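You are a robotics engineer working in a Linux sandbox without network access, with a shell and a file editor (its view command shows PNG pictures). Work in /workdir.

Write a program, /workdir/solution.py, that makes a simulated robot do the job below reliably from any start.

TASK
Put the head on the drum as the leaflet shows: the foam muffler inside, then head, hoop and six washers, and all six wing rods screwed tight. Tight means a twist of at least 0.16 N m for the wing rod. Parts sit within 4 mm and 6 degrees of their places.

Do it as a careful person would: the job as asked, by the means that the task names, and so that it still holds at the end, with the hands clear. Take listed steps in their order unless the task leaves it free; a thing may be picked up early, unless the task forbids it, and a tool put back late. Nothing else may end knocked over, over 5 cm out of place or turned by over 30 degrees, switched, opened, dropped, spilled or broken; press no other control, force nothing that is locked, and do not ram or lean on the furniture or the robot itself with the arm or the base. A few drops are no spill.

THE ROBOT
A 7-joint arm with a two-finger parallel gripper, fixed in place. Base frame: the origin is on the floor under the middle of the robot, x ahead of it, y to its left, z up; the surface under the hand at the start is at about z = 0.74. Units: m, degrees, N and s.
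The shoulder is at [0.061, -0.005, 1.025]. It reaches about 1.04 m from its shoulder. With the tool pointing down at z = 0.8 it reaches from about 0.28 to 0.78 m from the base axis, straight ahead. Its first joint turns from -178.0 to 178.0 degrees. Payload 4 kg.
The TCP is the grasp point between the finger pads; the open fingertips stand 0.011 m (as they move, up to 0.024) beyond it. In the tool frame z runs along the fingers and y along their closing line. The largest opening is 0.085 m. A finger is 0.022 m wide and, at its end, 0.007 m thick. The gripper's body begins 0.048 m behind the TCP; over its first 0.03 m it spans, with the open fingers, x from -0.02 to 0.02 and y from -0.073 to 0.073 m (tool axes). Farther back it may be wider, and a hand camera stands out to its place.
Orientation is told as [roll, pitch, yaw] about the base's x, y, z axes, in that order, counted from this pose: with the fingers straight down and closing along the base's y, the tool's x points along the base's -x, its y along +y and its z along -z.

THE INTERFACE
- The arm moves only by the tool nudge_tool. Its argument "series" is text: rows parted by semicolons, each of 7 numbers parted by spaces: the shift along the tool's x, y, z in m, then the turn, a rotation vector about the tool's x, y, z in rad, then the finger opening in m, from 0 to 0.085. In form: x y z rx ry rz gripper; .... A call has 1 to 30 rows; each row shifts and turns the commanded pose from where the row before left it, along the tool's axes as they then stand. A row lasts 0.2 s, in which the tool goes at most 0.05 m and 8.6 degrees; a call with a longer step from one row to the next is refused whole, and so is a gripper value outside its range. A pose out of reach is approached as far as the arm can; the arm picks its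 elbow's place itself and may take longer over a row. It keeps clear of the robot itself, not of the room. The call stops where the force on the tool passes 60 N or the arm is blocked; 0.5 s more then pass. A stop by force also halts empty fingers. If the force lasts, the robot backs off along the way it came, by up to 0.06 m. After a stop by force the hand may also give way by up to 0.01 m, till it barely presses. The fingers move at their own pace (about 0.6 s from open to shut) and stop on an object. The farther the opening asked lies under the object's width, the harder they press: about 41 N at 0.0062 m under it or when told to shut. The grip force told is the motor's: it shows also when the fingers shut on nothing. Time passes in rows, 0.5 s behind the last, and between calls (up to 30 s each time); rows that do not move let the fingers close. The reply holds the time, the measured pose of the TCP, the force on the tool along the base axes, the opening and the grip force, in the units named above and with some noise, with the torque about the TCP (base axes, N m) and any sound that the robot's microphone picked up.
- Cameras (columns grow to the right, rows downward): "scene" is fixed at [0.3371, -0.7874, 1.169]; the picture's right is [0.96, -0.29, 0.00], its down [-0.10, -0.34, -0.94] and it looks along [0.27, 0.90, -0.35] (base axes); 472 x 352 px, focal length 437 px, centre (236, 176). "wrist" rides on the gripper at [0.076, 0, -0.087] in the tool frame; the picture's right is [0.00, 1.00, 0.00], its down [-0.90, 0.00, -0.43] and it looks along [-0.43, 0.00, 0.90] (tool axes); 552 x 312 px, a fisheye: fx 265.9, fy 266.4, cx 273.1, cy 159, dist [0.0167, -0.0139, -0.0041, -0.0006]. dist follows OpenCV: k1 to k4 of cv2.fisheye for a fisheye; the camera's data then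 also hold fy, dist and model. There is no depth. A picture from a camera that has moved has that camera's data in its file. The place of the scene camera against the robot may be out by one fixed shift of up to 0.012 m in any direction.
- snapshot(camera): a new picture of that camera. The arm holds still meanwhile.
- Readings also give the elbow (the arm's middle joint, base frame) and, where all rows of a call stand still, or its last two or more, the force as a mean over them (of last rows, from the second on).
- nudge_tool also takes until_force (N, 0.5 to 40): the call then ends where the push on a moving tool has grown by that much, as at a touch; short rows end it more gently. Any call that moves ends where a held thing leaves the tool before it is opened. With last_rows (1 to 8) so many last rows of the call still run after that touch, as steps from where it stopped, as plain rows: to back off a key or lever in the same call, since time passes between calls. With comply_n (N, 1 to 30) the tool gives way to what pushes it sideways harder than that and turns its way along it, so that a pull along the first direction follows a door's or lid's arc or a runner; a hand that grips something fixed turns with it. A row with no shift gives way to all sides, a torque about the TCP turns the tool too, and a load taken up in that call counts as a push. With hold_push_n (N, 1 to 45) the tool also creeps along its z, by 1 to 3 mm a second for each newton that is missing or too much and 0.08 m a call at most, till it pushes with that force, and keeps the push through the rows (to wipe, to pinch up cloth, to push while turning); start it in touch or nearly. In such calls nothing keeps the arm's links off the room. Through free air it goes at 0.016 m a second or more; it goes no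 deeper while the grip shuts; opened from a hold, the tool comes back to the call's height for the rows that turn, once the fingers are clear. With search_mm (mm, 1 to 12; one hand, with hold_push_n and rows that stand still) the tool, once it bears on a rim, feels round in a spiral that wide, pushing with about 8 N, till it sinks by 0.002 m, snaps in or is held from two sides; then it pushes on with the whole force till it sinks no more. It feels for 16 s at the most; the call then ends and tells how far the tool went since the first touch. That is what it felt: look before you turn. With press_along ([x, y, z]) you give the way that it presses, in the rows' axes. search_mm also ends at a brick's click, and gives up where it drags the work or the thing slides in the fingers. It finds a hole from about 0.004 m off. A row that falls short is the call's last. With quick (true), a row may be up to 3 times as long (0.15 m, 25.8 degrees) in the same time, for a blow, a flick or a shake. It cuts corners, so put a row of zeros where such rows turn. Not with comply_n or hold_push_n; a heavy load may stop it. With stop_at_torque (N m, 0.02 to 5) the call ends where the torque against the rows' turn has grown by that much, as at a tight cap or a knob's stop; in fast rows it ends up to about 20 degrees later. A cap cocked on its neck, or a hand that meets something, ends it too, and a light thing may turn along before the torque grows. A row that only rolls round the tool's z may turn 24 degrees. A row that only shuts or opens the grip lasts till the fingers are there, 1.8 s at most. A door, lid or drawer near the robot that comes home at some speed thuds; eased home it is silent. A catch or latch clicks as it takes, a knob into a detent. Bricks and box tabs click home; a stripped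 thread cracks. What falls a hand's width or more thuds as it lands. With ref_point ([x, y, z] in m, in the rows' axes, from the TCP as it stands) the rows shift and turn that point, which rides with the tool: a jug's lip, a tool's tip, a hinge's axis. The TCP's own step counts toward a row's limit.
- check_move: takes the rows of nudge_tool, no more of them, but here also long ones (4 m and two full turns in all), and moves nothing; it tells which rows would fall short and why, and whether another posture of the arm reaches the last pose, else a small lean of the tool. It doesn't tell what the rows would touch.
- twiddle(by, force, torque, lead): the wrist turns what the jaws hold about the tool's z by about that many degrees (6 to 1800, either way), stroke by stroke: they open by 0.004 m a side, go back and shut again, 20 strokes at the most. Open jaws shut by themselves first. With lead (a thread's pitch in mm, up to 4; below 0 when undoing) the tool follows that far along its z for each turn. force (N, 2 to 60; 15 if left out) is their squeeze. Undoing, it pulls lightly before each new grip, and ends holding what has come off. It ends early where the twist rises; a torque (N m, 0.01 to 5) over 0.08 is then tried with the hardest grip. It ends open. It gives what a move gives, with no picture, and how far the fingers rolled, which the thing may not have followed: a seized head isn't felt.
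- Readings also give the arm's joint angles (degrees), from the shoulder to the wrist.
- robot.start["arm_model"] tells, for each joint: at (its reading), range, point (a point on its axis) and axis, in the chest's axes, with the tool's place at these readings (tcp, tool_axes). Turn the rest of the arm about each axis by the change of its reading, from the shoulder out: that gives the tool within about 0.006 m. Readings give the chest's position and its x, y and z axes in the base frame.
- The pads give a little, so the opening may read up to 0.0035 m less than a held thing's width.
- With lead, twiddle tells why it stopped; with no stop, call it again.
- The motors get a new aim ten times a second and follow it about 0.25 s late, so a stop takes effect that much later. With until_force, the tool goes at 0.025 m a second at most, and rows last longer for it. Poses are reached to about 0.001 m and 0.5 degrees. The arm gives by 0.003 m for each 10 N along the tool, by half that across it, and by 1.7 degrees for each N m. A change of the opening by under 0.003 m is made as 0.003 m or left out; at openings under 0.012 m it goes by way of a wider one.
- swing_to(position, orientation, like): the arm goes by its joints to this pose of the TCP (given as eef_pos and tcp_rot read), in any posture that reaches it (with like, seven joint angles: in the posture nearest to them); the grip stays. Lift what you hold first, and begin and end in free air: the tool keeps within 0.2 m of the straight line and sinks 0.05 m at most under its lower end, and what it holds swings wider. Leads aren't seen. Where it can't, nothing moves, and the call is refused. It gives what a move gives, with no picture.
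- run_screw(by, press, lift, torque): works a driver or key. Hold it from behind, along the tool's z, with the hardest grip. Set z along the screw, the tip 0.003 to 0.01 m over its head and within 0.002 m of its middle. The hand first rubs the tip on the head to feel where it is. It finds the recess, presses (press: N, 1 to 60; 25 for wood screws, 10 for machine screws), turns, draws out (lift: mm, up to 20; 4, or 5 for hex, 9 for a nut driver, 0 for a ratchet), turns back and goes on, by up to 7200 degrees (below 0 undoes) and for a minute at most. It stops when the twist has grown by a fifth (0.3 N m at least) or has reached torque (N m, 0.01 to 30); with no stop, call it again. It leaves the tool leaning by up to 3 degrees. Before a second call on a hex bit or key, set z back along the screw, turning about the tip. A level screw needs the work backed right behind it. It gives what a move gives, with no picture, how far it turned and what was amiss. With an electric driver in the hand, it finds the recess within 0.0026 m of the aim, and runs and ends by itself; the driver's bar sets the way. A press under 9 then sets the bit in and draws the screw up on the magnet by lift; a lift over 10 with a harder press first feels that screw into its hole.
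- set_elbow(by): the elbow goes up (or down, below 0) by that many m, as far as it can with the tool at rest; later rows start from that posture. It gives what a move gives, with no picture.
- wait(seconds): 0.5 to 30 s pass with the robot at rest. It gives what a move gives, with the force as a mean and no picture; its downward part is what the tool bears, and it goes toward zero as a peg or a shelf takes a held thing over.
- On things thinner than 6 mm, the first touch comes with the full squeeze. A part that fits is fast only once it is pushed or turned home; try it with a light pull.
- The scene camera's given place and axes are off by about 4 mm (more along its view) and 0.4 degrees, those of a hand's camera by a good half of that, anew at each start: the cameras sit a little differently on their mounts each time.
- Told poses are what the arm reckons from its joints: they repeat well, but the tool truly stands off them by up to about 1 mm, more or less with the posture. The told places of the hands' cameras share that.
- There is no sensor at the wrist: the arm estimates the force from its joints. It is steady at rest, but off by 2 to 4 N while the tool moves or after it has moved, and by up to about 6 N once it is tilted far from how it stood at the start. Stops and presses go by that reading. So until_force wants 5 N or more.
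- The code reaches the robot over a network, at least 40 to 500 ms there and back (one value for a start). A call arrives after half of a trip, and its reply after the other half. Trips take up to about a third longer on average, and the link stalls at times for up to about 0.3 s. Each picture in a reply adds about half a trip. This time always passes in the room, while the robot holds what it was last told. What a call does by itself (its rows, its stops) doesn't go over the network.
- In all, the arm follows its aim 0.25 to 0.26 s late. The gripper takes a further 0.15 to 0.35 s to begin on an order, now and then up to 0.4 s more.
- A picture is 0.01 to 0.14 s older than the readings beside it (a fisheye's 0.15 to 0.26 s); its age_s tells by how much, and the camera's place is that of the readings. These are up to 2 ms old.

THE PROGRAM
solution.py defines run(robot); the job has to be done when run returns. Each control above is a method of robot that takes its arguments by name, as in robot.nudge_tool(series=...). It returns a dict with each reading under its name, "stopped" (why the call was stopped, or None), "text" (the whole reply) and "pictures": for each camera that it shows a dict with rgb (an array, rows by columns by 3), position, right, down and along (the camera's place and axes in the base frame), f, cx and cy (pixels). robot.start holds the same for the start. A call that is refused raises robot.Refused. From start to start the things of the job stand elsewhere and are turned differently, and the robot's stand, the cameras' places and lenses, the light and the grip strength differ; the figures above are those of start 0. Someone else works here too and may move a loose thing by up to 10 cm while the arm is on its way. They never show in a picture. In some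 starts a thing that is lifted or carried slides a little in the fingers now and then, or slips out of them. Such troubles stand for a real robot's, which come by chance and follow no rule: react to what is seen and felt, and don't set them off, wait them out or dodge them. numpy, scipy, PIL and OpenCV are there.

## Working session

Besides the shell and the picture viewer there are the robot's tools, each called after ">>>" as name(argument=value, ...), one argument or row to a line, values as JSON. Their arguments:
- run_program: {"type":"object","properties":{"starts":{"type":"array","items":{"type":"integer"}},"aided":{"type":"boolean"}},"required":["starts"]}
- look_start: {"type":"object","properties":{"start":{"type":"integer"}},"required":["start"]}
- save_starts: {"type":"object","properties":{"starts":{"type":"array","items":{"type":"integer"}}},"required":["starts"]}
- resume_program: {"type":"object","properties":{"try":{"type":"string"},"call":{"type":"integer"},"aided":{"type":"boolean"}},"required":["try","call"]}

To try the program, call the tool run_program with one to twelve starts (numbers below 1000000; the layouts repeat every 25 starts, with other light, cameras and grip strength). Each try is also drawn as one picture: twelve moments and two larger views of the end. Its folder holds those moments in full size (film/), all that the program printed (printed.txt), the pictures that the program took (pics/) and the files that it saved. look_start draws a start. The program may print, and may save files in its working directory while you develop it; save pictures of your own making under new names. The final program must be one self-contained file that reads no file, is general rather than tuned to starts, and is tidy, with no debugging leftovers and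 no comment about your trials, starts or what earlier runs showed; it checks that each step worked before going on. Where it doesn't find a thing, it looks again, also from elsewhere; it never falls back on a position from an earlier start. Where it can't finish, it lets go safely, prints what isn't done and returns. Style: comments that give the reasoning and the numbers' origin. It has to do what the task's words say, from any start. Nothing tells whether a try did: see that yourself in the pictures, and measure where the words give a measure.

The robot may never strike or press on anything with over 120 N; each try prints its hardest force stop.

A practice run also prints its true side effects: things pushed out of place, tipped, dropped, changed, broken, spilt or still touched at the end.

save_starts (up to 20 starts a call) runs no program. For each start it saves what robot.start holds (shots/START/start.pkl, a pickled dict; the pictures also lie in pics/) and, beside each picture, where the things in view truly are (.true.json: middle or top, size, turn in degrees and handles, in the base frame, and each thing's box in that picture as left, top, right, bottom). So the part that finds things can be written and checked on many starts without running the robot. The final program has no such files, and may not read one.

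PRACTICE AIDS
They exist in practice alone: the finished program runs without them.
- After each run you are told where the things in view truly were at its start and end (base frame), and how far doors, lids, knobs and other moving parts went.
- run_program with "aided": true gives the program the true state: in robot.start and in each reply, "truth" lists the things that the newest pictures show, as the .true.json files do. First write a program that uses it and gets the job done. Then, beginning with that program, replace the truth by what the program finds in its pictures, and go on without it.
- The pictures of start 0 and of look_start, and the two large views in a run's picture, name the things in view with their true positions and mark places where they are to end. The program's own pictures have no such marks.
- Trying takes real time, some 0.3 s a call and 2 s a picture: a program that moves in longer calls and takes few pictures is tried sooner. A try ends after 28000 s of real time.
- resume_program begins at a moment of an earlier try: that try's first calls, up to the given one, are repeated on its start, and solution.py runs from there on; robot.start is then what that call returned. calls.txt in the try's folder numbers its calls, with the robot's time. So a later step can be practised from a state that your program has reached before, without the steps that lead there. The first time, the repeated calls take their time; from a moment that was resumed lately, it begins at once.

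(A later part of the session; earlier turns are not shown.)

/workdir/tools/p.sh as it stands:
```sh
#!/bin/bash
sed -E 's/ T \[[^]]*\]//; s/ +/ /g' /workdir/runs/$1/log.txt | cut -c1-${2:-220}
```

```bash
cd /workdir; for s in 100 106 114 115 124; do echo "#### $s"; tools/p.sh 023_start$s 170 | grep -v '^ rod\|REJ' | tail -32; done
```

```text
#### 100
 round 0.02 [0.4805 0.1555 0.8 ] 0.01 tilt 0.0
 round 0.02 [0.4821 0.1674 0.8293] -0.1 tilt 4.7
 round 0.87 [0.7312 0.3692 0.8 ] 0.06 tilt 0.0
 located head shot 72 [0.0232 0.302 0.8 ] true-model [-0.2 -2.2 0.5] tilt 0/0.0 yaw 1.9 | free 0.82 [ 0.5 -0.1 -1.5] tilt 3.3
PLAN head az 56 dip 30 to 330
 down floor 0.0209 off [0.0002 0.0006 0.0001] | p [0.6672 0.2744 0.8021] err [0.2 0.6 0.1] F [-1.4 -0.4 1.5] op 0.0363 0.1 q [ 6 57 0 103 62 -48 70] t 503.1 
 shut | p [0.6677 0.2749 0.804 ] err [0.7 1.1 2. ] F [-0.3 -0.5 4.2] op 0.0199 28.5 q [ 6 57 0 103 61 -49 70] t 504.4 
MISHAP the fingers missed a thing t 507.3
 round 0.08 [0.6562 0.2514 0.8 ] -0.0 tilt 0.0
 round 0.07 [0.5305 0.2657 0.8 ] -0.0 tilt 0.0
 round 0.11 [0.5882 0.1873 0.843 ] 0.35 tilt 9.6
 round 0.06 [0.7193 0.2318 0.8 ] 0.01 tilt 0.0
 round 0.07 [0.6166 0.2445 0.8 ] 0.01 tilt 0.0
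 round 0.16 [0.6629 0.1615 0.8044] -0.11 tilt 11.0
 round 0.06 [0.5274 0.2212 0.8 ] -0.0 tilt 0.0
 round 0.03 [0.4256 0.2442 0.8 ] -0.0 tilt 0.0
 round 0.03 [0.4847 0.1695 0.835 ] -0.02 tilt 0.7
 round 0.87 [0.732 0.3703 0.8 ] 0.06 tilt 0.0
 located head shot 80 [0.024 0.3031 0.8 ] true-model [-1. -2.3 0.5] tilt 0/0.0 yaw 1.9 | free 0.83 [ 0.5 -0.1 -1.5] tilt 3.1
PLAN head az 56 dip 30 to 330
 down floor 0.0196 off [ 0. 0.0004 -0.0006] | p [0.6678 0.2753 0.8014] err [ 0. 0.4 -0.6] F [-2.4 -3.1 1.4] op 0.0355 0.1 q [ 7 58 1 102 62 -50 69] t 561.0 
 shut | p [0.6691 0.2755 0.8042] err [1.3 0.6 2.2] F [-2. -0.9 2.6] op 0.0195 29.2 q [ 7 57 1 103 61 -50 70] t 562.1 
MISHAP the fingers missed a thing t 564.9
Traceback (most recent call last):
 File "solution.py", line 2229, in run
 step('head'); big.head_on()
 ~~~~~~~~~~~^^
 File "solution.py", line 1787, in head_on
 raise Failed("the head is not on the shell")
<run_path>.Failed: the head is not on the shell

===== FAILED t 568.8 cpu 64
#### 106
 SWING [-73. 33. -7. 104. 5. 32. 3.] -> [-77. 38. -1. 67. -11. 78. 105.] 8s rows would give [-95. 50. -37. 75. 17. 64. 88.]
cal 16 0.17069841241070405 [-0.0015 -0.0007 0.003 0.0018 -0.0043 0.002 -0.0038 -0.0127 -0.9298]
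aligned 10
survey shot 13 t 76.7 cpu 9
 muffler [0.77 0.22 0.25 0.28 0.17 0.22 0.28] [ 0.535 -0.1719 0.7696] 1
 round 0.72 [ 0.6072 -0.4436 0.812 ] 15.05 tilt 0.0
 located shell shot 15 [0.0351 0.0002 0.812 ] true-model [-0.2 -0.4 0. ] tilt 0/0.0 yaw -0.0 | free 0.72 [ 0.1 -0. -0.2] tilt 0.3
===== muffler t 90.5 cpu 10
 muffler [0.91 0.16 0.2 0.2 0.14 0.14 0.2 ] [ 0.5351 -0.1718 0.7688] 0
 muffler shot 18 [-0.2081 0.1414 0.7688] off centre [-72.1 271.9 -43.2] true-model [-1. -0.2 1.2] tilt 0/0.3 yaw -29.1
PLAN muffler stand lean 0 0.055
 down floor 0.0185 off [ 0.0003 -0.0001 -0.0007] | p [ 0.5353 -0.1719 0.7821] err [ 0.3 -0.1 -0.7] F [-0.8 -0.5 2. ] op 0.0753 0.2 q [-21 45 -2 93 1 42 4] t 114.5 
 shut | p [ 0.5354 -0.1718 0.7834] err [ 0.4 -0. 0.6] F [-0.8 -0.5 2.4] op 0.04 7.4 q [-21 44 -2 93 1 42 4] t 116.7 
 lifted | p [ 0.5351 -0.1719 0.8528] err [ 0.1 -0.1 -0. ] F [-0.8 -0.5 0.3] op 0.04 7.8 q [-21 38 -2 90 1 52 4] t 118.9 
 in hand shot 19 muffler true-model [-0.9 -0.2 1.7] tilt 0/0.1 yaw -27.0
 muffler [0.47 0.18 0.18 0.17 0.19 0.2 0.2 ] [ 0.6084 -0.4431 0.7941] 0
 muffler [0.49 0.1 0.22 0.09 0.07 0.14 0.05] [ 0.6085 -0.4432 0.7939] 0
 muffler [0.48 0.07 0.11 0.18 0.08 0.07 0.12] [ 0.6083 -0.4432 0.7938] 1
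 SWING [-37. 40. -28. 81. 21. 52. -4.] -> [-37. 28. 0. 85. -7. 57. 30.] 4s rows would give [-56. 36. -31. 90. 18. 48. 11.]
Traceback (most recent call last):
 File "solution.py", line 2228, in run
 step('muffler'); big.muffler_in(pose and pose[0])
 ~~~~~~~~~~~~~~^^^^^^^^^^^^^^^^^^
 File "solution.py", line 1736, in muffler_in
 bench.locate_muffler(guess)
 ~~~~~~~~~~~~~~~~~~~~^^^^^^^
 File "solution.py", line 1491, in locate_muffler
 raise Failed("the muffler is not in sight")
<run_path>.Failed: the muffler is not in sight

===== FAILED t 490.8 cpu 27
#### 114
 in hand shot 35 muffler true-model [0.1 0.2 1. ] tilt 90/88.8 yaw 29.9
 muffler [0.28 0.61 0.73 0.65 0.07 0.15 0.12] [ 0.3868 -0.2148 0.7663] 89
 muffler shot 38 [-0.2703 -0.1798 0.7663] off centre [-305.2 -180.5 -45.7] true-model [ 0.2 -0.2 0.7] tilt 90/88.5 yaw 29.7
PLAN muffler lay lean 0 0.055
 down floor 0.0142 off [-0. 0.0003 -0.0006] | p [ 0.3869 -0.2144 0.7737] err [-0. 0.3 -0.6] F [1.3 0.5 0. ] op 0.0752 0.1 q [-32 36 2 117 -2 27 66] t 253.9 
 shut | p [ 0.3869 -0.2143 0.7746] err [-0. 0.4 0.3] F [1.3 1. 2.3] op 0.0399 6.8 q [-32 36 2 117 -2 27 66] t 256.1 
 lifted | p [ 0.3867 -0.2143 0.8442] err [-0.2 0.4 -0.1] F [-0.5 1.2 -0.4] op 0.0399 6.9 q [-32 27 2 114 -1 39 66] t 258.0 
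 in hand shot 39 muffler true-model [ 0.4 -0.5 0.2] tilt 90/88.8 yaw 29.7
 muffler [0.18 0.75 0.73 0.68 0.08 0.16 0.12] [ 0.3859 -0.1747 0.7662] 89
 muffler shot 42 [-0.2712 -0.1397 0.7662] off centre [-306.1 -140.4 -45.8] true-model [ 0.1 -0.3 0.8] tilt 90/89.0 yaw -29.4
PLAN muffler lay lean 0 0.055
 down floor 0.0141 off [ 0. -0.0005 -0.0008] | p [ 0.386 -0.1752 0.7734] err [ 0. -0.5 -0.8] F [ 0.1 0.5 -0.4] op 0.0752 0.1 q [-35 36 -9 120 13 25 51] t 285.9 
 shut | p [ 0.3861 -0.175 0.7745] err [ 0.1 -0.3 0.3] F [-0.2 1.4 1.8] op 0.0399 6.9 q [-35 35 -9 121 12 25 52] t 288.0 
 lifted | p [ 0.3859 -0.175 0.8447] err [-0.1 -0.3 0.5] F [ 0.9 0.6 -1.9] op 0.0399 7.3 q [-38 26 -13 117 9 37 54] t 290.0 
 in hand shot 43 muffler true-model [ 0.2 -0.1 1. ] tilt 90/88.8 yaw 29.7
 SWING [-39. 18. 5. 126. -7. 24. 14.] -> [-66. 4. 3. 124. -30. 54. 103.] 7s rows would give [-96. 24. -35. 134. -25. 24. 103.]
 muffler [0.23 0.63 0.73 0.65 0.09 0.2 0.12] [ 0.3874 -0.2157 0.7661] 88
 muffler shot 46 [-0.2697 -0.1807 0.7661] off centre [-304.6 -181.3 -45.9] true-model [-0.4 -0.3 0.9] tilt 90/88.4 yaw 29.3
PLAN muffler lay lean 0 0.055
 down floor 0.0139 off [ 0. 0.0002 -0.0003] | p [ 0.3876 -0.2154 0.7738] err [ 0. 0.2 -0.3] F [ 1.7 1.8 -0.1] op 0.0752 0.0 q [-22 37 16 117 -21 29 85] t 323.9 
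 shut | p [ 0.3877 -0.2157 0.7746] err [ 0.1 -0.1 0.5] F [1.8 1.7 2. ] op 0.041 7.8 q [-22 37 17 117 -21 29 85] t 325.1 
 lifted | p [ 0.3874 -0.2159 0.8446] err [-0.2 -0.3 0.5] F [ 0.3 0.9 -1.1] op 0.0407 6.8 q [-18 28 21 114 -15 40 80] t 327.1 
 in hand shot 47 muffler true-model [-0.3 -1. 0.9] tilt 90/88.4 yaw 29.4
Traceback (most recent call last):
 File "solution.py", line 2228, in run
 step('muffler'); big.muffler_in(pose and pose[0])
 ~~~~~~~~~~~~~~^^^^^^^^^^^^^^^^^^
 File "solution.py", line 1745, in muffler_in
 raise Failed("the muffler is not in its ring")
<run_path>.Failed: the muffler is not in its ring

===== FAILED t 335.5 cpu 31
#### 115
 round 0.7 [0.6923 0.1649 0.812 ] -0.13 tilt 0.0
 located shell shot 15 [ 0.0349 -0. 0.812 ] true-model [0.7 0.1 0. ] tilt 0/0.0 yaw 0.1 | free 0.71 [ 0.1 -0.2 0.3] tilt 0.5
===== muffler t 105.6 cpu 9
 SWING [ 5. 20. 12. 120. -15. 30. 28.] -> [ 3. 1. 9. 126. -26. 36. 57.] 5s rows would give [-24. 17. -22. 136. -43. 11. 78.]
 muffler [0.66 0.17 0.16 0.14 0.11 0.17 0.11] [0.5252 0.0646 0.7828] 1
 muffler shot 18 [-0.1321 -0.1004 0.783 ] off centre [-167.1 -100.3 -29. ] true-model [0.8 0.4 1. ] tilt 0/0.6 yaw -3.6
PLAN muffler stand lean 0 0.055
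 down floor 0.0229 off [-0.0002 -0.0003 -0.0001] | p [0.525 0.0643 0.7969] err [-0.2 -0.3 -0.1] F [-0.4 0. -1.7] op 0.0752 0.1 q [ 25 42 27 101 -26 43 45] t 137.6 
 shut | p [0.5253 0.0645 0.7979] err [ 0.1 -0.1 0.9] F [-0.2 -0.5 0.6] op 0.0412 9.0 q [ 25 42 27 101 -26 43 45] t 139.1 
 lifted | p [0.5251 0.0647 0.867 ] err [-0.1 0.1 -0. ] F [-0.5 0. -0.5] op 0.0405 6.7 q [ 27 35 30 98 -21 53 41] t 141.8 
 in hand shot 19 muffler true-model [ 1. 0.3 -0.9] tilt 0/0.1 yaw 2.0
 SWING [ 26. 58. 31. 50. -27. 77. 13.] -> [ 9. 32. -0. 78. 0. 58. -1.] 5s rows would give [ 28. 39. 34. 86. -28. 50. 21.]
 muffler [0.49 0.2 0.2 0.2 0.18 0.19 0.19] [0.6927 0.1655 0.794 ] 0
 muffler [0.47 0.06 0.13 0.11 0.12 0.12 0.12] [0.6928 0.1656 0.7937] 0
 muffler [0.46 0.12 0.11 0.09 0.07 0.13 0.18] [0.6928 0.1649 0.7939] 2
 SWING [ 31. 49. -29. 63. 25. 61. -10.] -> [33. 32. -1. 78. -3. 58. 16.] 4s rows would give [ 15. 40. -32. 83. 23. 51. -3.]
 SWING [-25. 21. 30. 113. -21. 39. 26.] -> [-24. 4. 5. 120. 3. 45. -14.] 5s rows would give [ 1. 11. 34. 127. -8. 32. -3.]
 SWING [ 57. 52. -24. 55. 29. 68. -51.] -> [52. 60. -1. 23. 1. 85. -4.] 6s rows would give [ 47. 67. -29. 23. 29. 81. -10.]
 SWING [-28. 20. 26. 113. -18. 38. 23.] -> [-23. 4. 5. 119. 4. 46. -15.] 5s rows would give [ -3. 10. 29. 127. -5. 32. -6.]
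 SWING [ 57. 52. -24. 56. 29. 68. -51.] -> [51. 60. -1. 23. 2. 85. -4.] 5s rows would give [ 47. 67. -29. 23. 29. 81. -10.]
Traceback (most recent call last):
 File "solution.py", line 2228, in run
 step('muffler'); big.muffler_in(pose and pose[0])
 ~~~~~~~~~~~~~~^^^^^^^^^^^^^^^^^^
 File "solution.py", line 1736, in muffler_in
 bench.locate_muffler(guess)
 ~~~~~~~~~~~~~~~~~~~~^^^^^^^
 File "solution.py", line 1491, in locate_muffler
 raise Failed("the muffler is not in sight")
<run_path>.Failed: the muffler is not in sight

===== FAILED t 574.8 cpu 27
#### 124
 round 0.02 [0.4179 0.0942 0.8 ] -0.01 tilt 0.0
 round 0.09 [0.6233 0.2607 0.8226] -0.06 tilt 4.0
 round 0.93 [0.7345 0.3129 0.8 ] 0.04 tilt 0.0
 located head shot 72 [0.0269 0.2965 0.8 ] true-model [ 0.5 -1.9 0.5] tilt 0/0.0 yaw -1.0 | free 0.93 [ 0. -0. -0.4] tilt 0.1
PLAN head az 64 dip 30 to 330
 down floor 0.0232 off [ 0.0002 -0.0001 -0.0005] | p [0.6843 0.2094 0.8015] err [ 0.2 -0.1 -0.5] F [ 1.2 -2.4 0.7] op 0.0364 0.1 q [ -8 60 -7 93 -91 49 -121] t 684.2 
 shut | p [0.6844 0.2097 0.8032] err [0.3 0.2 1.2] F [ 1.9 -1.1 3. ] op 0.0192 34.2 q [ -8 60 -7 93 -91 49 -121] t 685.8 
MISHAP the fingers missed a thing t 689.3
 round 0.06 [0.6548 0.1586 0.8 ] -0.0 tilt 0.0
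 round 0.06 [0.5464 0.0988 0.8 ] 0.01 tilt 0.0
 round 0.09 [0.7359 0.2223 0.8298] -0.04 tilt 2.8
 round 0.11 [0.7306 0.1792 0.8 ] -0.01 tilt 0.0
 round 0.01 [0.6084 0.0939 0.8 ] -0.0 tilt 0.0
 round 0.07 [0.7968 0.2515 0.8539] -0.08 tilt 5.3
 round 0.05 [0.5228 0.1605 0.8 ] 0.01 tilt 0.0
 round 0.02 [0.4178 0.0942 0.8 ] 0.0 tilt 0.0
 round 0.15 [0.5991 0.2561 0.8442] -0.01 tilt 4.9
 round 0.93 [0.7353 0.3134 0.8 ] 0.01 tilt 0.0
 located head shot 80 [0.0277 0.2969 0.8 ] true-model [ 0.7 -1.4 0.5] tilt 0/0.0 yaw -1.0 | free 0.93 [ 0. -0. -0.4] tilt 0.2
PLAN head az 64 dip 30 to 330
 down floor 0.0229 off [ 0.0002 0.0009 -0.0004] | p [0.6851 0.2109 0.8016] err [ 0.2 0.9 -0.4] F [ 2. -1.9 -0.9] op 0.0364 0.0 q [ -11 61 -12 92 -89 45 -122] t 763.9 
 shut | p [0.6853 0.2106 0.803 ] err [0.4 0.6 1. ] F [ 2.2 -0.4 1.7] op 0.0196 34.7 q [ -11 61 -12 92 -89 45 -121] t 765.7 
MISHAP the fingers missed a thing t 769.4
Traceback (most recent call last):
 File "solution.py", line 2229, in run
 step('head'); big.head_on()
 ~~~~~~~~~~~^^
 File "solution.py", line 1787, in head_on
 raise Failed("the head is not on the shell")
<run_path>.Failed: the head is not on the shell

===== FAILED t 774.6 cpu 61
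```

```bash
cd /workdir && for s in 102 105 121; do echo "#### $s"; grep -n '=====\|MISHAP' runs/023_start$s/log.txt | cut -c1-100 | head -50; done
```

```text
#### 102
15:===== muffler t 88.2 cpu 9
25:===== head t 136.5 cpu 14
31:MISHAP the fingers missed a thing t 163.1
46:MISHAP the fingers missed a thing t 226.5
61:MISHAP the fingers missed a thing t 288.3
76:MISHAP the fingers missed a thing t 348.5
98:===== rack t 450.5 cpu 45
143:MISHAP the move was stopped: stopped in row 9: the held thing left the tool; the commanded pose 
204:MISHAP the fingers missed a thing t 910.5
212:MISHAP the arm would not swing: it found no way there; nothing moved t 956.6
256:MISHAP the arm would not swing: it found no way there; nothing moved t 1123.7
405:MISHAP the fingers missed a thing t 1594.8
475:===== draw t 1783.5 cpu 160
485:===== hoop t 1819.5 cpu 162
499:===== washers t 1868.6 cpu 163
577:===== FAILED t 2146.1 cpu 168
#### 105
17:===== muffler t 85.9 cpu 9
28:===== head t 157.6 cpu 16
34:MISHAP the fingers missed a thing t 184.3
45:MISHAP the fingers missed a thing t 232.3
62:===== rack t 315.8 cpu 27
87:MISHAP the fingers missed a thing t 405.7
96:MISHAP the fingers missed a thing t 442.4
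141:MISHAP the arm would not swing: it found no way there; nothing moved t 670.4
142:MISHAP the arm would not swing: it found no way there; nothing moved t 702.6
143:MISHAP the arm would not swing: it found no way there; nothing moved t 715.1
542:===== draw t 2064.8 cpu 222
558:===== hoop t 2130.5 cpu 224
577:===== washers t 2198.5 cpu 226
628:===== rod 3 t 2407.3 cpu 230
644:===== rod 0 t 2568.6 cpu 235
663:===== rod 2 t 2760.3 cpu 241
679:===== rod 5 t 2931.0 cpu 246
976:===== rod 1 t 4064.8 cpu 373
1193:===== rod 4 t 5115.8 cpu 480
1970:===== FAILED t 8693.2 cpu 926
#### 121
16:===== muffler t 87.2 cpu 9
28:===== head t 142.3 cpu 14
34:MISHAP the fingers missed a thing t 168.4
58:===== rack t 270.7 cpu 25
125:MISHAP the arm would not swing: it found no way there; nothing moved t 604.0
175:MISHAP the move was stopped: stopped in row 2: the held thing left the tool; the commanded pose 
324:===== draw t 1708.4 cpu 173
340:===== hoop t 1775.9 cpu 175
369:===== washers t 1886.1 cpu 178
433:===== rod 3 t 2159.4 cpu 183
456:MISHAP the move was stopped: stopped in row 4: the force on the tool changed by as much as was a
457:MISHAP the move was stopped: stopped in row 4: the force on the tool changed by as much as was a
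458:MISHAP the move was stopped: stopped in row 4: the force on the tool changed by as much as was a
467:===== FAILED t 2629.1 cpu 190
```

```bash
cd /workdir && tools/p.sh 023_start121 200 | awk '/===== muffler/,/===== rack/' | grep -v REJ; tools/p.sh 023_start121 200 | awk '/===== draw/,0' | grep -v REJ | head -150
```

```text
===== muffler t 87.2 cpu 9
 SWING [-16. 22. -13. 120. 4. 27. 9.] -> [-12. 2. -6. 126. -26. 36. 58.] 5s rows would give [-37. 22. -38. 136. -4. 6. 39.]
 muffler [0.58 0.11 0.15 0.17 0.13 0.13 0.1 ] [0.5329 0.0665 0.7847] 1
 muffler shot 18 [-0.1249 -0.0986 0.7847] off centre [-159.7 -98.3 -27.3] true-model [ 0. 0.7 -0.7] tilt 0/0.4 yaw 1.2
PLAN muffler stand lean 0 0.055
 SWING [ 41. 24. 34. 119. -27. 31. 25.] -> [ 7. 26. -0. 86. 0. 67. 7.] 8s rows would give [ 29. 38. 33. 97. -25. 52. 30.]
 down floor 0.0246 off [ 0.0004 -0. 0. ] | p [0.5334 0.0663 0.7987] err [ 0.4 -0. 0. ] F [-0.4 2.2 0.2] op 0.0752 0.1 q [ 7 40 0 99 0 41 7] t 116.4 
 shut | p [0.533 0.0658 0.7998] err [ 0. -0.5 1.1] F [-0.2 2.4 2.3] op 0.0396 5.3 q [ 8 40 0 98 0 41 7] t 118.2 
 lifted | p [0.533 0.0665 0.8687] err [0. 0.2 0. ] F [-1.6 2.3 -3.5] op 0.0405 6.8 q [ 8 34 0 95 0 52 7] t 120.2 
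 in hand shot 19 muffler true-model [ 0.1 -0.5 -1.7] tilt 0/0.2 yaw 0.9
 muffler [0.51 0.15 0.21 0.17 0.18 0.19 0.18] [0.6923 0.164 0.7947] 1
 muffler shot 22 [ 0.0345 -0.0011 0.795 ] off centre [ -0.4 -0.7 -17. ] true-model [0.8 0.1 1. ] tilt 0/0.3 yaw -1.2
===== head t 142.3 cpu 14
 round 0.83 [0.6795 0.4599 0.8 ] -0.06 tilt 0.0
 located head shot 24 [0.022 0.2949 0.8 ] true-model [0.5 0.1 0.5] tilt 0/0.0 yaw 0.1 | free 0.80 [ 0.7 0.3 -1.7] tilt 3.1
PLAN head az 52 dip 30 to 330
 down floor 0.0232 off [-0.0001 0.0005 -0.0002] | p [0.6085 0.3699 0.8018] err [-0.1 0.5 -0.2] F [-3.4 -1.1 0.4] op 0.0361 0.1 q [ 30 56 11 112 36 -54 73] t 164.2 
 shut | p [0.6093 0.3703 0.8031] err [0.7 0.9 1.1] F [-2.7 0.3 3.2] op 0.0191 24.9 q [ 30 56 11 112 36 -55 73] t 165.6 
MISHAP the fingers missed a thing t 168.4
 round 0.12 [0.5945 0.349 0.8 ] -0.04 tilt 0.0
 round 0.04 [0.553 0.2711 0.8 ] 0.0 tilt 0.0
 round 0.05 [0.5478 0.27 0.7987] -0.03 tilt 5.0
 round 0.05 [0.4758 0.3218 0.8 ] 0.02 tilt 0.0
 round 0.06 [0.4572 0.2493 0.8 ] 0.01 tilt 0.0
 round 0.12 [0.4528 0.2586 0.849 ] 0.08 tilt 6.4
 round 0.09 [0.6675 0.3272 0.8 ] 0.03 tilt 0.0
 round 0.08 [0.6491 0.249 0.8 ] -0.05 tilt 0.0
 round 0.09 [0.6469 0.248 0.7995] 0.07 tilt 5.8
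 round 0.11 [0.4736 0.4718 0.8 ] -0.0 tilt 0.0
 round 0.08 [0.4572 0.3989 0.8 ] -0.02 tilt 0.0
 round 0.12 [0.4624 0.3894 0.8083] 0.06 tilt 6.5
 round 0.83 [0.6797 0.4599 0.8 ] -0.04 tilt 0.0
 located head shot 34 [0.0223 0.2949 0.8 ] true-model [0.3 0.1 0.5] tilt 0/0.0 yaw 0.0 | free 0.81 [ 0.6 0.2 -1.9] tilt 3.2
PLAN head az 52 dip 30 to 330
 down floor 0.0232 off [-0.0003 0.0002 -0.0004] | p [0.6086 0.3696 0.8016] err [-0.3 0.2 -0.4] F [-4.1 1.1 0.6] op 0.0363 0.1 q [ 29 56 10 112 37 -54 74] t 230.5 
 shut | p [0.6092 0.3698 0.8034] err [0.3 0.4 1.4] F [-3. 2.2 3.5] op 0.0187 24.7 q [ 29 56 10 112 36 -54 74] t 231.7 
 lifted | p [0.582 0.3344 0.9068] err [-0.2 -0.9 -0.2] F [-3.9 0.3 0.4] op 0.0141 24.7 q [ 26 38 9 120 46 -47 67] t 234.7 
 in hand shot 35 head true-model [ 4.9 -3.7 -5.2] tilt 12/7.0 yaw 8.4
 head down | p [0.5901 0.2245 0.8534] err [0.5 0. 0.3] F [-3.9 1.4 4. ] op 0.0079 24.8 q [ 49 67 -9 99 -83 -90 105] t 247.7 
 SWING [ 54. 60. -11. 102. -88. -92. 108.] -> [10. 29. 0. 81. -0. 58. -1.] 11s rows would give [ -20. 40. -55. 80. -141. -66. 151.]
 round 0.9 [0.6919 0.165 0.83 ] -0.02 tilt 0.0
 located head shot 37 [ 0.0342 -0. 0.83 ] true-model [ 0.1 -0. 0.5] tilt 0/0.0 yaw -22.0 | free 0.90 [ 0.1 -0.1 -0.6] tilt 0.3
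===== rack t 270.7 cpu 25
===== draw t 1708.4 cpu 173
 round 0.76 [0.6928 0.1647 0.812 ] -0.17 tilt 0.0
 located shell shot 266 [0.0366 0.0007 0.812 ] true-model [0.2 0.3 0. ] tilt 0/0.0 yaw 0.2 | free 0.76 [ 0. -0. -0.4] tilt 0.2
draw need 0.075
 down floor 0.0361 off [-0.0003 0.0003 0. ] | p [0.5652 0.1654 0.8161] err [-0.3 0.3 0. ] F [-2.9 2.5 -0.3] op 0.0361 0.0 q [ 24 39 7 98 -2 34 -18] t 1741.5 
 shut | p [0.5655 0.1651 0.8164] err [-0. 0. 0.3] F [-2.9 1.5 -0.2] op 0.0161 25.0 q [ 24 39 7 98 -2 34 -18] t 1742.7 
 drawn | p [0.4898 0.1452 0.8164] err [4.5 1.5 0.3] F [ 5.1 2.2 -0.2] op 0.0161 24.9 q [ 26 32 8 114 -2 24 -19] t 1745.1 
 round 0.77 [0.6172 0.1566 0.812 ] 5.46 tilt 0.0
 located shell shot 268 [-0.039 -0.0075 0.812 ] true-model [0.8 0.4 0. ] tilt 0/0.0 yaw 0.5 | free 0.75 [-0. -0.1 -0.5] tilt 0.3
draw need 0.005
 down floor 0.0365 off [-0.0002 0.0001 -0.0001] | p [0.4903 0.1445 0.816 ] err [-0.2 0.1 -0.1] F [-4.1 0.9 0.2] op 0.0363 0.0 q [ 25 32 7 114 -4 25 -10] t 1763.4 
 shut | p [0.4902 0.1446 0.8162] err [-0.3 0.2 0.1] F [-4.5 1.2 0.2] op 0.0161 24.7 q [ 26 32 8 114 -4 24 -11] t 1764.7 
 drawn | p [0.4822 0.1414 0.8158] err [ 4.2 0.6 -0.3] F [ 3.9 3.5 -0.1] op 0.0161 24.9 q [ 26 31 8 116 -3 22 -11] t 1765.7 
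 round 0.78 [0.6095 0.155 0.812 ] 6.19 tilt 0.0
 located shell shot 270 [-0.0466 -0.009 0.812 ] true-model [ 0.5 -0. 0. ] tilt 0/0.0 yaw -0.2 | free 0.78 [ 0.1 0. -0.5] tilt 0.4
draw need 0.0
===== hoop t 1775.9 cpu 175
 round 0.84 [ 0.6825 -0.1306 0.768 ] -0.07 tilt 0.0
 located hoop shot 272 [ 0.0267 -0.2946 0.768 ] true-model [0.5 0.6 0. ] tilt 0/0.0 yaw 0.1 | free 0.82 [0.1 0.3 0.4] tilt 0.4
hoop miss 307.8
 down floor 0.0140 off [-0.0005 0.0008 -0.0001] | p [ 0.6822 -0.0255 0.7923] err [-0.5 0.8 -0.1] F [ 0. 2.6 -0.4] op 0.0244 0.1 q [ 3 56 12 64 -11 61 10] t 1794.2 
 shut | p [ 0.6828 -0.0262 0.7924] err [0.1 0.1 0. ] F [ 0.6 3.7 -1.2] op 0.0029 20.9 q [ 3 56 12 64 -11 61 10] t 1795.7 
 lifted | p [ 0.6823 -0.0262 0.932 ] err [-0.4 0.1 -0.4] F [ 0.4 1.3 -5.2] op 0.0048 22.8 q [ 2 48 12 54 -10 79 8] t 1798.9 
 in hand shot 273 hoop true-model [ -2.1 0.6 -14.6] tilt 10/2.4 yaw -0.1
 in hand share 0.58
 in hand shot 273 hoop true-model [ -1.3 -0.6 -14.5] tilt 10/3.3 yaw -0.4
 hoop down | p [0.5122 0.1984 0.8543] err [0. 0. 0.] F [-1.9 1.1 -1.3] op 0.0029 20.9 q [22 37 -3 92 4 51 39] t 1811.3 STOP stopped in row 7: the force on the tool changed by as much as was aske 
 round 0.77 [0.6101 0.1529 0.828 ] 5.6 tilt 0.0
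 located hoop shot 275 [-0.0461 -0.0112 0.828 ] true-model [0.9 0.1 0. ] tilt 0/0.0 yaw 0.4 | free 0.75 [0.4 0.2 0.8] tilt 0.2
hoop miss 3.4
 down floor 0.0800 off [-0.0001 -0.0005 -0.0006] | p [0.5998 0.2562 0.8578] err [-0.1 -0.5 -0.6] F [-2.1 2.6 -1.9] op 0.0244 0.1 q [ 29 48 8 68 -7 64 -15] t 1831.9 
 shut | p [0.5994 0.2576 0.8579] err [-0.5 0.9 -0.5] F [-1.9 4.9 -1. ] op 0.0029 20.4 q [ 29 48 8 68 -7 64 -15] t 1833.1 
 round 0.74 [0.6081 0.1543 0.828 ] 5.38 tilt 0.0
 located hoop shot 277 [-0.048 -0.0098 0.828 ] true-model [0.9 0.7 0. ] tilt 0/0.0 yaw -0.4 | free 0.74 [0.2 0.1 0.9] tilt 0.1
hoop miss 3.3
 down floor 0.0800 off [ 0.0002 -0.0002 -0.0004] | p [0.5985 0.258 0.858 ] err [ 0.2 -0.2 -0.4] F [-1.5 0.1 -0.4] op 0.0235 0.0 q [ 29 48 7 68 -6 64 -16] t 1853.9 
 shut | p [0.5985 0.2582 0.8582] err [ 0.2 0. -0.2] F [-1.4 0.9 0.2] op 0.0029 20.2 q [ 29 48 7 68 -6 64 -16] t 1855.1 
 round 0.72 [0.6082 0.1532 0.828 ] 5.4 tilt 0.0
 located hoop shot 279 [-0.0479 -0.0109 0.828 ] true-model [0.8 0.8 0. ] tilt 0/0.0 yaw 0.6 | free 0.73 [0.2 0.2 0.7] tilt 0.1
hoop miss 3.9
 down floor 0.0800 off [ 0.0002 0.0001 -0.0005] | p [0.6182 0.0494 0.8579] err [ 0.2 0.1 -0.5] F [-1.1 2.1 -1.2] op 0.024 0.1 q [ 9 44 8 77 -6 59 5] t 1874.1 
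 shut | p [0.6181 0.0495 0.8578] err [ 0.1 0.2 -0.6] F [-0.9 2.3 -1.3] op 0.0029 20.9 q [ 9 44 8 77 -6 59 4] t 1875.3 
 round 0.77 [0.6092 0.1541 0.828 ] 6.4 tilt 0.0
 located hoop shot 281 [-0.0469 -0.01 0.828 ] true-model [0.8 0.9 0. ] tilt 0/0.0 yaw 0.6 | free 0.77 [0.2 0. 0.8] tilt 0.1
hoop miss 1.4
===== washers t 1886.1 cpu 178
 ear 0 shot 282 share 0.65 true-model [0.2 1.7] red 0 washer-ear [] False
 washer shot 283 true-model [0.5 0.3 0. ] tilt 0/0.0 yaw 0.0
 down floor 0.0025 off [ 0.0004 0.0005 -0.0002] | p [ 0.5159 -0.0148 0.7967] err [ 0.4 0.5 -0.2] F [-1. 0.7 -0.6] op 0.0304 0.1 q [ 2 39 6 103 -6 39 6] t 1901.7 
 shut | p [ 0.5158 -0.0149 0.7968] err [ 0.3 0.4 -0.1] F [-1.5 0.6 -0.8] op 0.0161 12.1 q [ 2 38 6 104 -6 38 6] t 1902.9 
 lifted | p [ 0.5155 -0.0153 0.8475] err [ 0. -0. 0.6] F [-1.2 0.6 -2.5] op 0.0161 14.6 q [ 3 33 7 102 -5 45 5] t 1905.2 
 in hand shot 284 washer true-model [ 0.1 -0.5 0.8] tilt 0/179.8 yaw 1.3
 washer down [ 0.1 0.4 -0.1] | p [0.73 0.1684 0.8548] err [0.1 0.4 0.9] F [ 0.2 0.4 -2.5] op 0.0161 13.6 q [15 64 5 34 -5 82 -6] t 1913.2 
 ear 0 shot 285 share 0.71 true-model [0. 2.2] red 1 washer-ear [array([-0.3, 0.2])] ('true', array([-0.1, 0.4, 3. ]), 0)
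 ear 1 shot 286 share 0.86 true-model [-0.4 0.7] red 0 washer-ear [] False
 washer shot 287 true-model [0.9 0.4 0. ] tilt 0/0.0 yaw 0.0
 down floor 0.0025 off [0.0002 0.0005 0.001 ] | p [ 0.5153 -0.0599 0.7979] err [0.2 0.5 1. ] F [ 0.6 2.6 -1.2] op 0.0304 0.2 q [ -2 39 8 103 -8 39 8] t 1935.5 
 shut | p [ 0.5154 -0.0608 0.7981] err [ 0.3 -0.4 1.2] F [-1.1 3.4 1.1] op 0.0161 12.0 q [ -1 39 10 103 -10 39 10] t 1936.9 
 lifted | p [ 0.5149 -0.0604 0.848 ] err [-0.2 -0. 1.1] F [-0.7 2.6 -2. ] op 0.0161 12.1 q [ -1 34 11 101 -8 46 9] t 1938.7 
 in hand shot 288 washer true-model [-0.3 0.3 -1.2] tilt 2/179.9 yaw 20.2
 washer down [0.6 0.3 1.3] | p [0.6583 0.2659 0.8562] err [0.6 0.3 2.3] F [-2.6 2.3 1.2] op 0.0152 10.7 q [22 57 -7 50 6 73 40] t 1948.0 
 ear 1 shot 289 share 0.76 true-model [-0.7 0.9] red 1 washer-ear [array([-0.7, -0.3])] ('true', array([0. , 0.5, 3. ]), 0)
 ear 2 shot 290 share 0.68 true-model [ 0.2 -0.3] red 0 washer-ear [] False
 washer shot 291 true-model [0.4 0.6 0. ] tilt 0/0.0 yaw 0.0
 down floor 0.0025 off [-0.0001 0.0004 -0.0001] | p [ 0.5155 -0.1052 0.7968] err [-0.1 0.4 -0.1] F [-2.5 0.7 -2.3] op 0.0299 0.0 q [-10 40 4 101 -4 39 36] t 1971.4 
 shut | p [ 0.5157 -0.105 0.7969] err [ 0.1 0.6 -0. ] F [-1.9 1.5 -2.5] op 0.0152 11.9 q [-11 39 4 101 -5 39 36] t 1972.6 
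 lifted | p [ 0.5157 -0.1054 0.8472] err [0.1 0.2 0.3] F [-1.2 1. -1.4] op 0.0152 12.3 q [-10 34 4 99 -4 47 35] t 1974.4 
 in hand shot 292 washer true-model [ 0. -0.1 0.2] tilt 0/179.6 yaw -18.3
 washer down [ 0.5 -0.4 -0. ] | p [0.5374 0.2515 0.8549] err [ 0.5 -0.4 1. ] F [-1.1 1.5 -1.4] op 0.0152 12.2 q [ 15 44 -22 82 18 58 85] t 1984.8 
 ear 2 shot 293 share 0.70 true-model [-0.2 -0.5] red 1 washer-ear [array([-0.4, -0.9])] ('true', array([-0.4, -0.1, 3. ]), 0)
 ear 3 shot 294 share 0.70 true-model [2. 0.2] red 0 washer-ear [] False
 washer shot 295 true-model [0.6 0.7 0. ] tilt 0/0.0 yaw 0.0
 down floor 0.0025 off [0.0003 0.0009 0.0008] | p [ 0.5157 -0.1498 0.7977] err [0.3 0.9 0.8] F [-1.1 2.1 1.1] op 0.0297 0.1 q [-10 41 14 99 -14 42 14] t 2009.3 
 shut | p [ 0.5162 -0.15 0.7982] err [0.8 0.7 1.3] F [-0.7 1.5 2.2] op 0.0152 12.4 q [-10 41 14 99 -14 42 14] t 2010.5 
 lifted | p [ 0.5157 -0.15 0.8475] err [0.3 0.7 0.6] F [-1. 1.4 -0.9] op 0.0152 12.4 q [ -9 36 15 96 -12 49 12] t 2012.5 
 in hand shot 296 washer true-model [ 0.2 -0.4 -0.8] tilt 0/179.9 yaw 16.4
 washer down [0.4 0.2 1. ] | p [0.4883 0.1403 0.8559] err [0. 0. 0.] F [-1.5 0.9 -0.2] op 0.0152 11.8 q [ 22 32 6 102 -5 46 -7] t 2020.6 STOP stopped in row 4: the force on the tool changed by as much
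 ear 3 shot 297 share 0.69 true-model [1.4 0.3] red 1 washer-ear [array([ 0.2, -0.3])] ('true', array([0.5, 0. , 3. ]), 0)
 ear 4 shot 298 share 0.76 true-model [1.4 1.2] red 0 washer-ear [] False
 washer shot 299 true-model [0.4 0.6 0. ] tilt 0/0.0 yaw 0.0
 down floor 0.0025 off [-0.0006 -0.0014 0.0006] | p [ 0.515 -0.197 0.7975] err [-0.6 -1.4 0.6] F [-1. 1.7 0.1] op 0.0297 0.1 q [-14 42 15 96 -15 44 15] t 2043.5 
 shut | p [ 0.5152 -0.1957 0.7978] err [-0.4 -0.1 0.9] F [-0.8 3. 0.1] op 0.0156 11.9 q [-14 42 15 95 -14 44 15] t 2044.8 
 lifted | p [ 0.5153 -0.1961 0.8474] err [-0.3 -0.5 0.5] F [-0.7 0.7 -1.8] op 0.0156 12.7 q [-13 38 17 93 -13 51 13] t 2046.6 
 in hand shot 300 washer true-model [ 0.1 0.6 -0.8] tilt 2/180.0 yaw 19.5
 washer down [-0.1 -0.3 0.6] | p [0.5602 0.0422 0.8555] err [-0.1 -0.3 1.6] F [-0.7 2.7 0.7] op 0.0152 11.6 q [ 1 38 -5 91 4 52 58] t 2055.9 
 ear 4 shot 301 share 0.52 true-model [ 0.8 -2.1] red 1 washer-ear [array([-1.1, -2.9])] ('true', array([-0.9, -1.7, 3. ]), 0)
 down floor 0.0745 off [-0. -0.0003 -0.0001] | p [0.5598 0.0415 0.8568] err [-0. -0.3 -0.1] F [-2.1 2.3 -1.8] op 0.0299 0.0 q [ 1 38 -6 91 5 52 58] t 2068.3 
 shut | p [0.5598 0.0415 0.8568] err [-0. -0.3 -0.1] F [-2.1 2.5 -1.6] op 0.0152 12.7 q [ 1 38 -6 91 5 52 58] t 2069.7 
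 lifted | p [0.5598 0.0419 0.9073] err [-0. 0.1 0.4] F [ 0.6 0.7 -1.7] op 0.0152 12.3 q [ 1 34 -7 87 4 60 58] t 2071.7 
 in hand shot 302 washer true-model [-0. 1.1 -3.6] tilt 0/179.9 yaw 18.6
 washer down [-0. 0.2 5.7] | p [0.5609 0.0449 0.8606] err [0. 0. 0.] F [-1.3 0.9 0.3] op 0.0152 12.6 q [ 1 37 -6 90 5 53 57] t 2077.9 STOP stopped in row 4: the force on the tool changed by as much as
 ear 4 shot 303 share 0.56 true-model [-0.4 -2.3] red 1 washer-ear [array([-1. , -2.8])] ('true', array([-0.1, -0.9, 5. ]), 19)
 down floor 0.0747 off [0.0005 0.0001 0.0002] | p [0.5605 0.0422 0.8571] err [0.5 0.1 0.2] F [-0.2 1.7 -1.6] op 0.0297 0.1 q [ 0 38 -7 90 5 52 57] t 2089.9 
 shut | p [0.5604 0.0422 0.8572] err [0.4 0.1 0.3] F [-0.7 1.1 -2. ] op 0.0152 12.2 q [ 0 37 -7 91 5 52 57] t 2091.3 
 lifted | p [0.5608 0.0418 0.9072] err [ 0.8 -0.3 0.3] F [-3. 0.8 -2.8] op 0.0152 12.0 q [ 0 34 -8 87 5 59 58] t 2093.2 
 in hand shot 304 washer true-model [0.6 1.3 0.2] tilt 19/179.6 yaw 17.0
 washer down [ 0.9 -0.4 2.2] | p [0.562 0.0445 0.8571] err [ 0.9 -0.4 3.2] F [-3. 2.8 4. ] op 0.0152 12.4 q [ 0 38 -7 91 6 52 57] t 2099.1 
 ear 4 shot 305 share 0.39 true-model [-1.8 -2. ] red 1 washer-ear [array([-2.4, -1.8])] ('true', array([-1.6, 0.4, 6. ]), 33)
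 round 0.63 [0.6075 0.1534 0.828 ] 6.38 tilt 0.0
 located hoop shot 307 [-0.0486 -0.0106 0.828 ] true-model [0.5 0.6 0. ] tilt 0/0.0 yaw 0.6 | free 0.65 [0.3 0.2 0.9] tilt 0.4
 ear 4 shot 308 share 0.85 true-model [1. 0.9] red 1 washer-ear [array([0.4, 1.1])] ('true', array([1.3, 3.3, 6. ]), 33)
 ear 5 shot 309 share 0.68 true-model [0.3 1.6] red 0 washer-ear [] False
 washer shot 310 true-model [0.7 0.9 0. ] tilt 0/0.0 yaw 0.0
 down floor 0.0025 off [-0. -0.0001 -0.0001] | p [ 0.5153 -0.241 0.7968] err [-0. -0.1 -0.1] F [-1.7 0.2 -1.3] op 0.0308 0.0 q [-25 44 5 91 -5 45 37] t 2137.7 
 shut | p [ 0.5151 -0.2409 0.7966] err [-0.2 -0. -0.3] F [-1.7 0.2 -1. ] op 0.0161 12.5 q [-25 44 5 91 -5 45 37] t 2139.0 
 lifted | p [ 0.5151 -0.2413 0.8472] err [-0.2 -0.4 0.3] F [ 0.1 2.4 -1.6] op 0.0161 11.8 q [-25 39 5 89 -4 52 37] t 2140.8 
 in hand shot 311 washer true-model [-1.4 0.9 0.9] tilt 2/179.7 yaw -5.8
 washer down [0.5 0.3 0.3] | p [0.681 0.056 0.8552] err [0.5 0.3 1.3] F [-0.4 2.7 1.3] op 0.0161 12.0 q [ -4 54 -23 59 20 70 110] t 2152.4 
 ear 5 shot 312 share 0.62 true-model [-0.8 0.3] red 1 washer-ear [array([-0.3, 0.7])] ('true', array([0.1, 1.2, 3. ]), 0)
===== rod 3 t 2159.4 cpu 183
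 ear 3 shot 313 share 0.69 true-model [1.5 1.1] red 1 washer-ear [array([0.2, 0.2])] ('true', array([0.9, 0.8, 3. ]), 0)
next rod shot 314 t 2170.6 cpu 184
 rod [-141 217 790] hole 1 tilt 0 m 101 s 0.75 err [-0.6 -0.8 -0.5] tilt 0 yaw -1
PLAN w 0.007 lean 0 theta 0 cam 0.0 way [0. 0. 1.] inner [0. 0. 0.019] hole 3 heading 0 cpu 189
 down floor 0.0175 off [-0.0007 -0.0003 0.0001] | p [0.5147 0.3809 0.8341] err [-0.7 -0.3 0.1] F [-0.5 0.9 -1.3] op 0.0152 0.1 q [ 54 52 30 71 -26 64 -137] t 2186.6 
 shut | p [0.5147 0.381 0.8343] err [-0.7 -0.2 0.3] F [-0.4 1. -0.9] op 0.0068 24.3 q [ 54 52 30 71 -26 64 -137] t 2187.8 
 lifted | p [0.5153 0.3816 0.8897] err [-0.1 0.4 0.7] F [-2.3 2.6 -1.5] op 0.0068 24.5 q [ 55 48 31 67 -24 71 -139] t 2189.6 
 hover share 0.84 tip moved [-0.4 0.2 -0. ]
 in hand shot 315 true-model [-1.2 -1. -3. ] tilt 1/0
 rod down [0.4 0.2 4.2] | p [0.4867 0.1406 0.8902] err [0. 0. 0.] F [-0.6 1.4 1.7] op 0.0073 24.8 q [ 18 28 1 100 -1 51 14] t 2201.8 STOP stopped in row 13: the force on the tool changed by as much as
 stroke 0 turned 105 off [0.3 1.8 0.6] | p [0.4866 0.1422 0.8858] err [0.3 1.8 0.8] F [-1.5 1.7 -0.2] op 0.0073 25.2 q [ 61 48 76 102 -50 72 -46] t 2214.0 
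 stroke 4 turned 180 off [0.4 1.7 0.4] | p [0.4867 0.1421 0.8836] err [0.4 1.7 0.4] F [-0.1 1.4 0.3] op 0.0073 24.6 q [ 61 49 76 102 -51 72 -46] t 2252.9 
 stroke 8 turned 180 off [ 0.2 1.3 -0.3] | p [0.4865 0.1417 0.8809] err [ 0.2 1.3 -0.3] F [ 0.6 0.9 -0.7] op 0.0073 25.1 q [ 61 49 75 102 -50 71 -46] t 2290.2 
 stroke 12 turned 180 off [0.3 1. 0.2] | p [0.4866 0.1414 0.8794] err [0.3 1. 0.2] F [ 0.6 3.7 -1.4] op 0.0073 25.0 q [ 61 49 75 102 -50 71 -46] t 2327.3 
 stroke 16 turned 180 off [ 0.4 0.8 -0.5] | p [0.4867 0.1412 0.8767] err [ 0.4 0.8 -0.5] F [3.2 1.7 0.2] op 0.0073 24.6 q [ 61 49 74 103 -51 70 -46] t 2365.2 
 SWING [ 63. 44. 80. 96. -44. 78. -50.] -> [18. 23. -0. 92. 0. 65. -2.] 6s rows would give [ 52. 34. 53. 99. -31. 62. 27.]
 stroke 0 turned 0 off [ 1. -0.1 -0.1] | p [0.4873 0.1403 0.8756] err [ 1. -0.1 0.4] F [ 0.6 1.9 -0.5] op 0.0073 24.7 q [ 59 45 68 102 -46 65 -49] t 2412.2 
 stroke 4 turned 180 off [1. 0.7 0.5] | p [0.4873 0.1411 0.8742] err [1. 0.7 0.5] F [1.5 2.4 0.1] op 0.0073 24.9 q [ 59 45 68 102 -46 66 -50] t 2450.3 
 stroke 8 turned 180 off [0.6 1.2 0.1] | p [0.4869 0.1416 0.8718] err [0.6 1.2 0.1] F [-0.9 2.9 0.1] op 0.0079 24.2 q [ 58 45 68 102 -47 66 -49] t 2489.1 
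 stroke 12 turned 180 off [0.4 2.1 0.4] | p [0.4867 0.1425 0.8701] err [0.4 2.1 0.4] F [ 1.7 3.2 -2.6] op 0.0079 25.3 q [ 59 46 68 103 -47 65 -49] t 2528.7 
 stroke 16 turned 180 off [-0.3 2.1 0.3] | p [0.486 0.1425 0.868 ] err [-0.3 2.1 0.3] F [-1. 1.9 -0.2] op 0.0079 24.5 q [ 59 45 67 103 -47 64 -49] t 2567.3 
 SWING [ 61. 40. 71. 97. -40. 73. -55.] -> [18. 23. 0. 92. 0. 65. -2.] 6s rows would give [ 48. 33. 45. 100. -26. 59. 23.]
MISHAP the move was stopped: stopped in row 4: the force on the tool changed by as much as was asked; the commanded pose now lies on the row's line, as far along as the tool got t 2608.4
MISHAP the move was stopped: stopped in row 4: the force on the tool changed by as much as was asked; the commanded pose now lies on the row's line, as far along as the tool got t 2617.0
MISHAP the move was stopped: stopped in row 4: the force on the tool changed by as much as was asked; the commanded pose now lies on the row's line, as far along as the tool got t 2625.6
Traceback (most recent call last):
 File "solution.py", line 2235, in run
 for k in (3,0,2,5,1,4): step('rod %d'%k); fast.rod_in(k)
 ~~~~~~~~~~~^^^
 File "solution.py", line 2160, in rod_in
 raise Failed("a rod is not tight")
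<run_path>.Failed: a rod is not tight

===== FAILED t 2629.1 cpu 190
```

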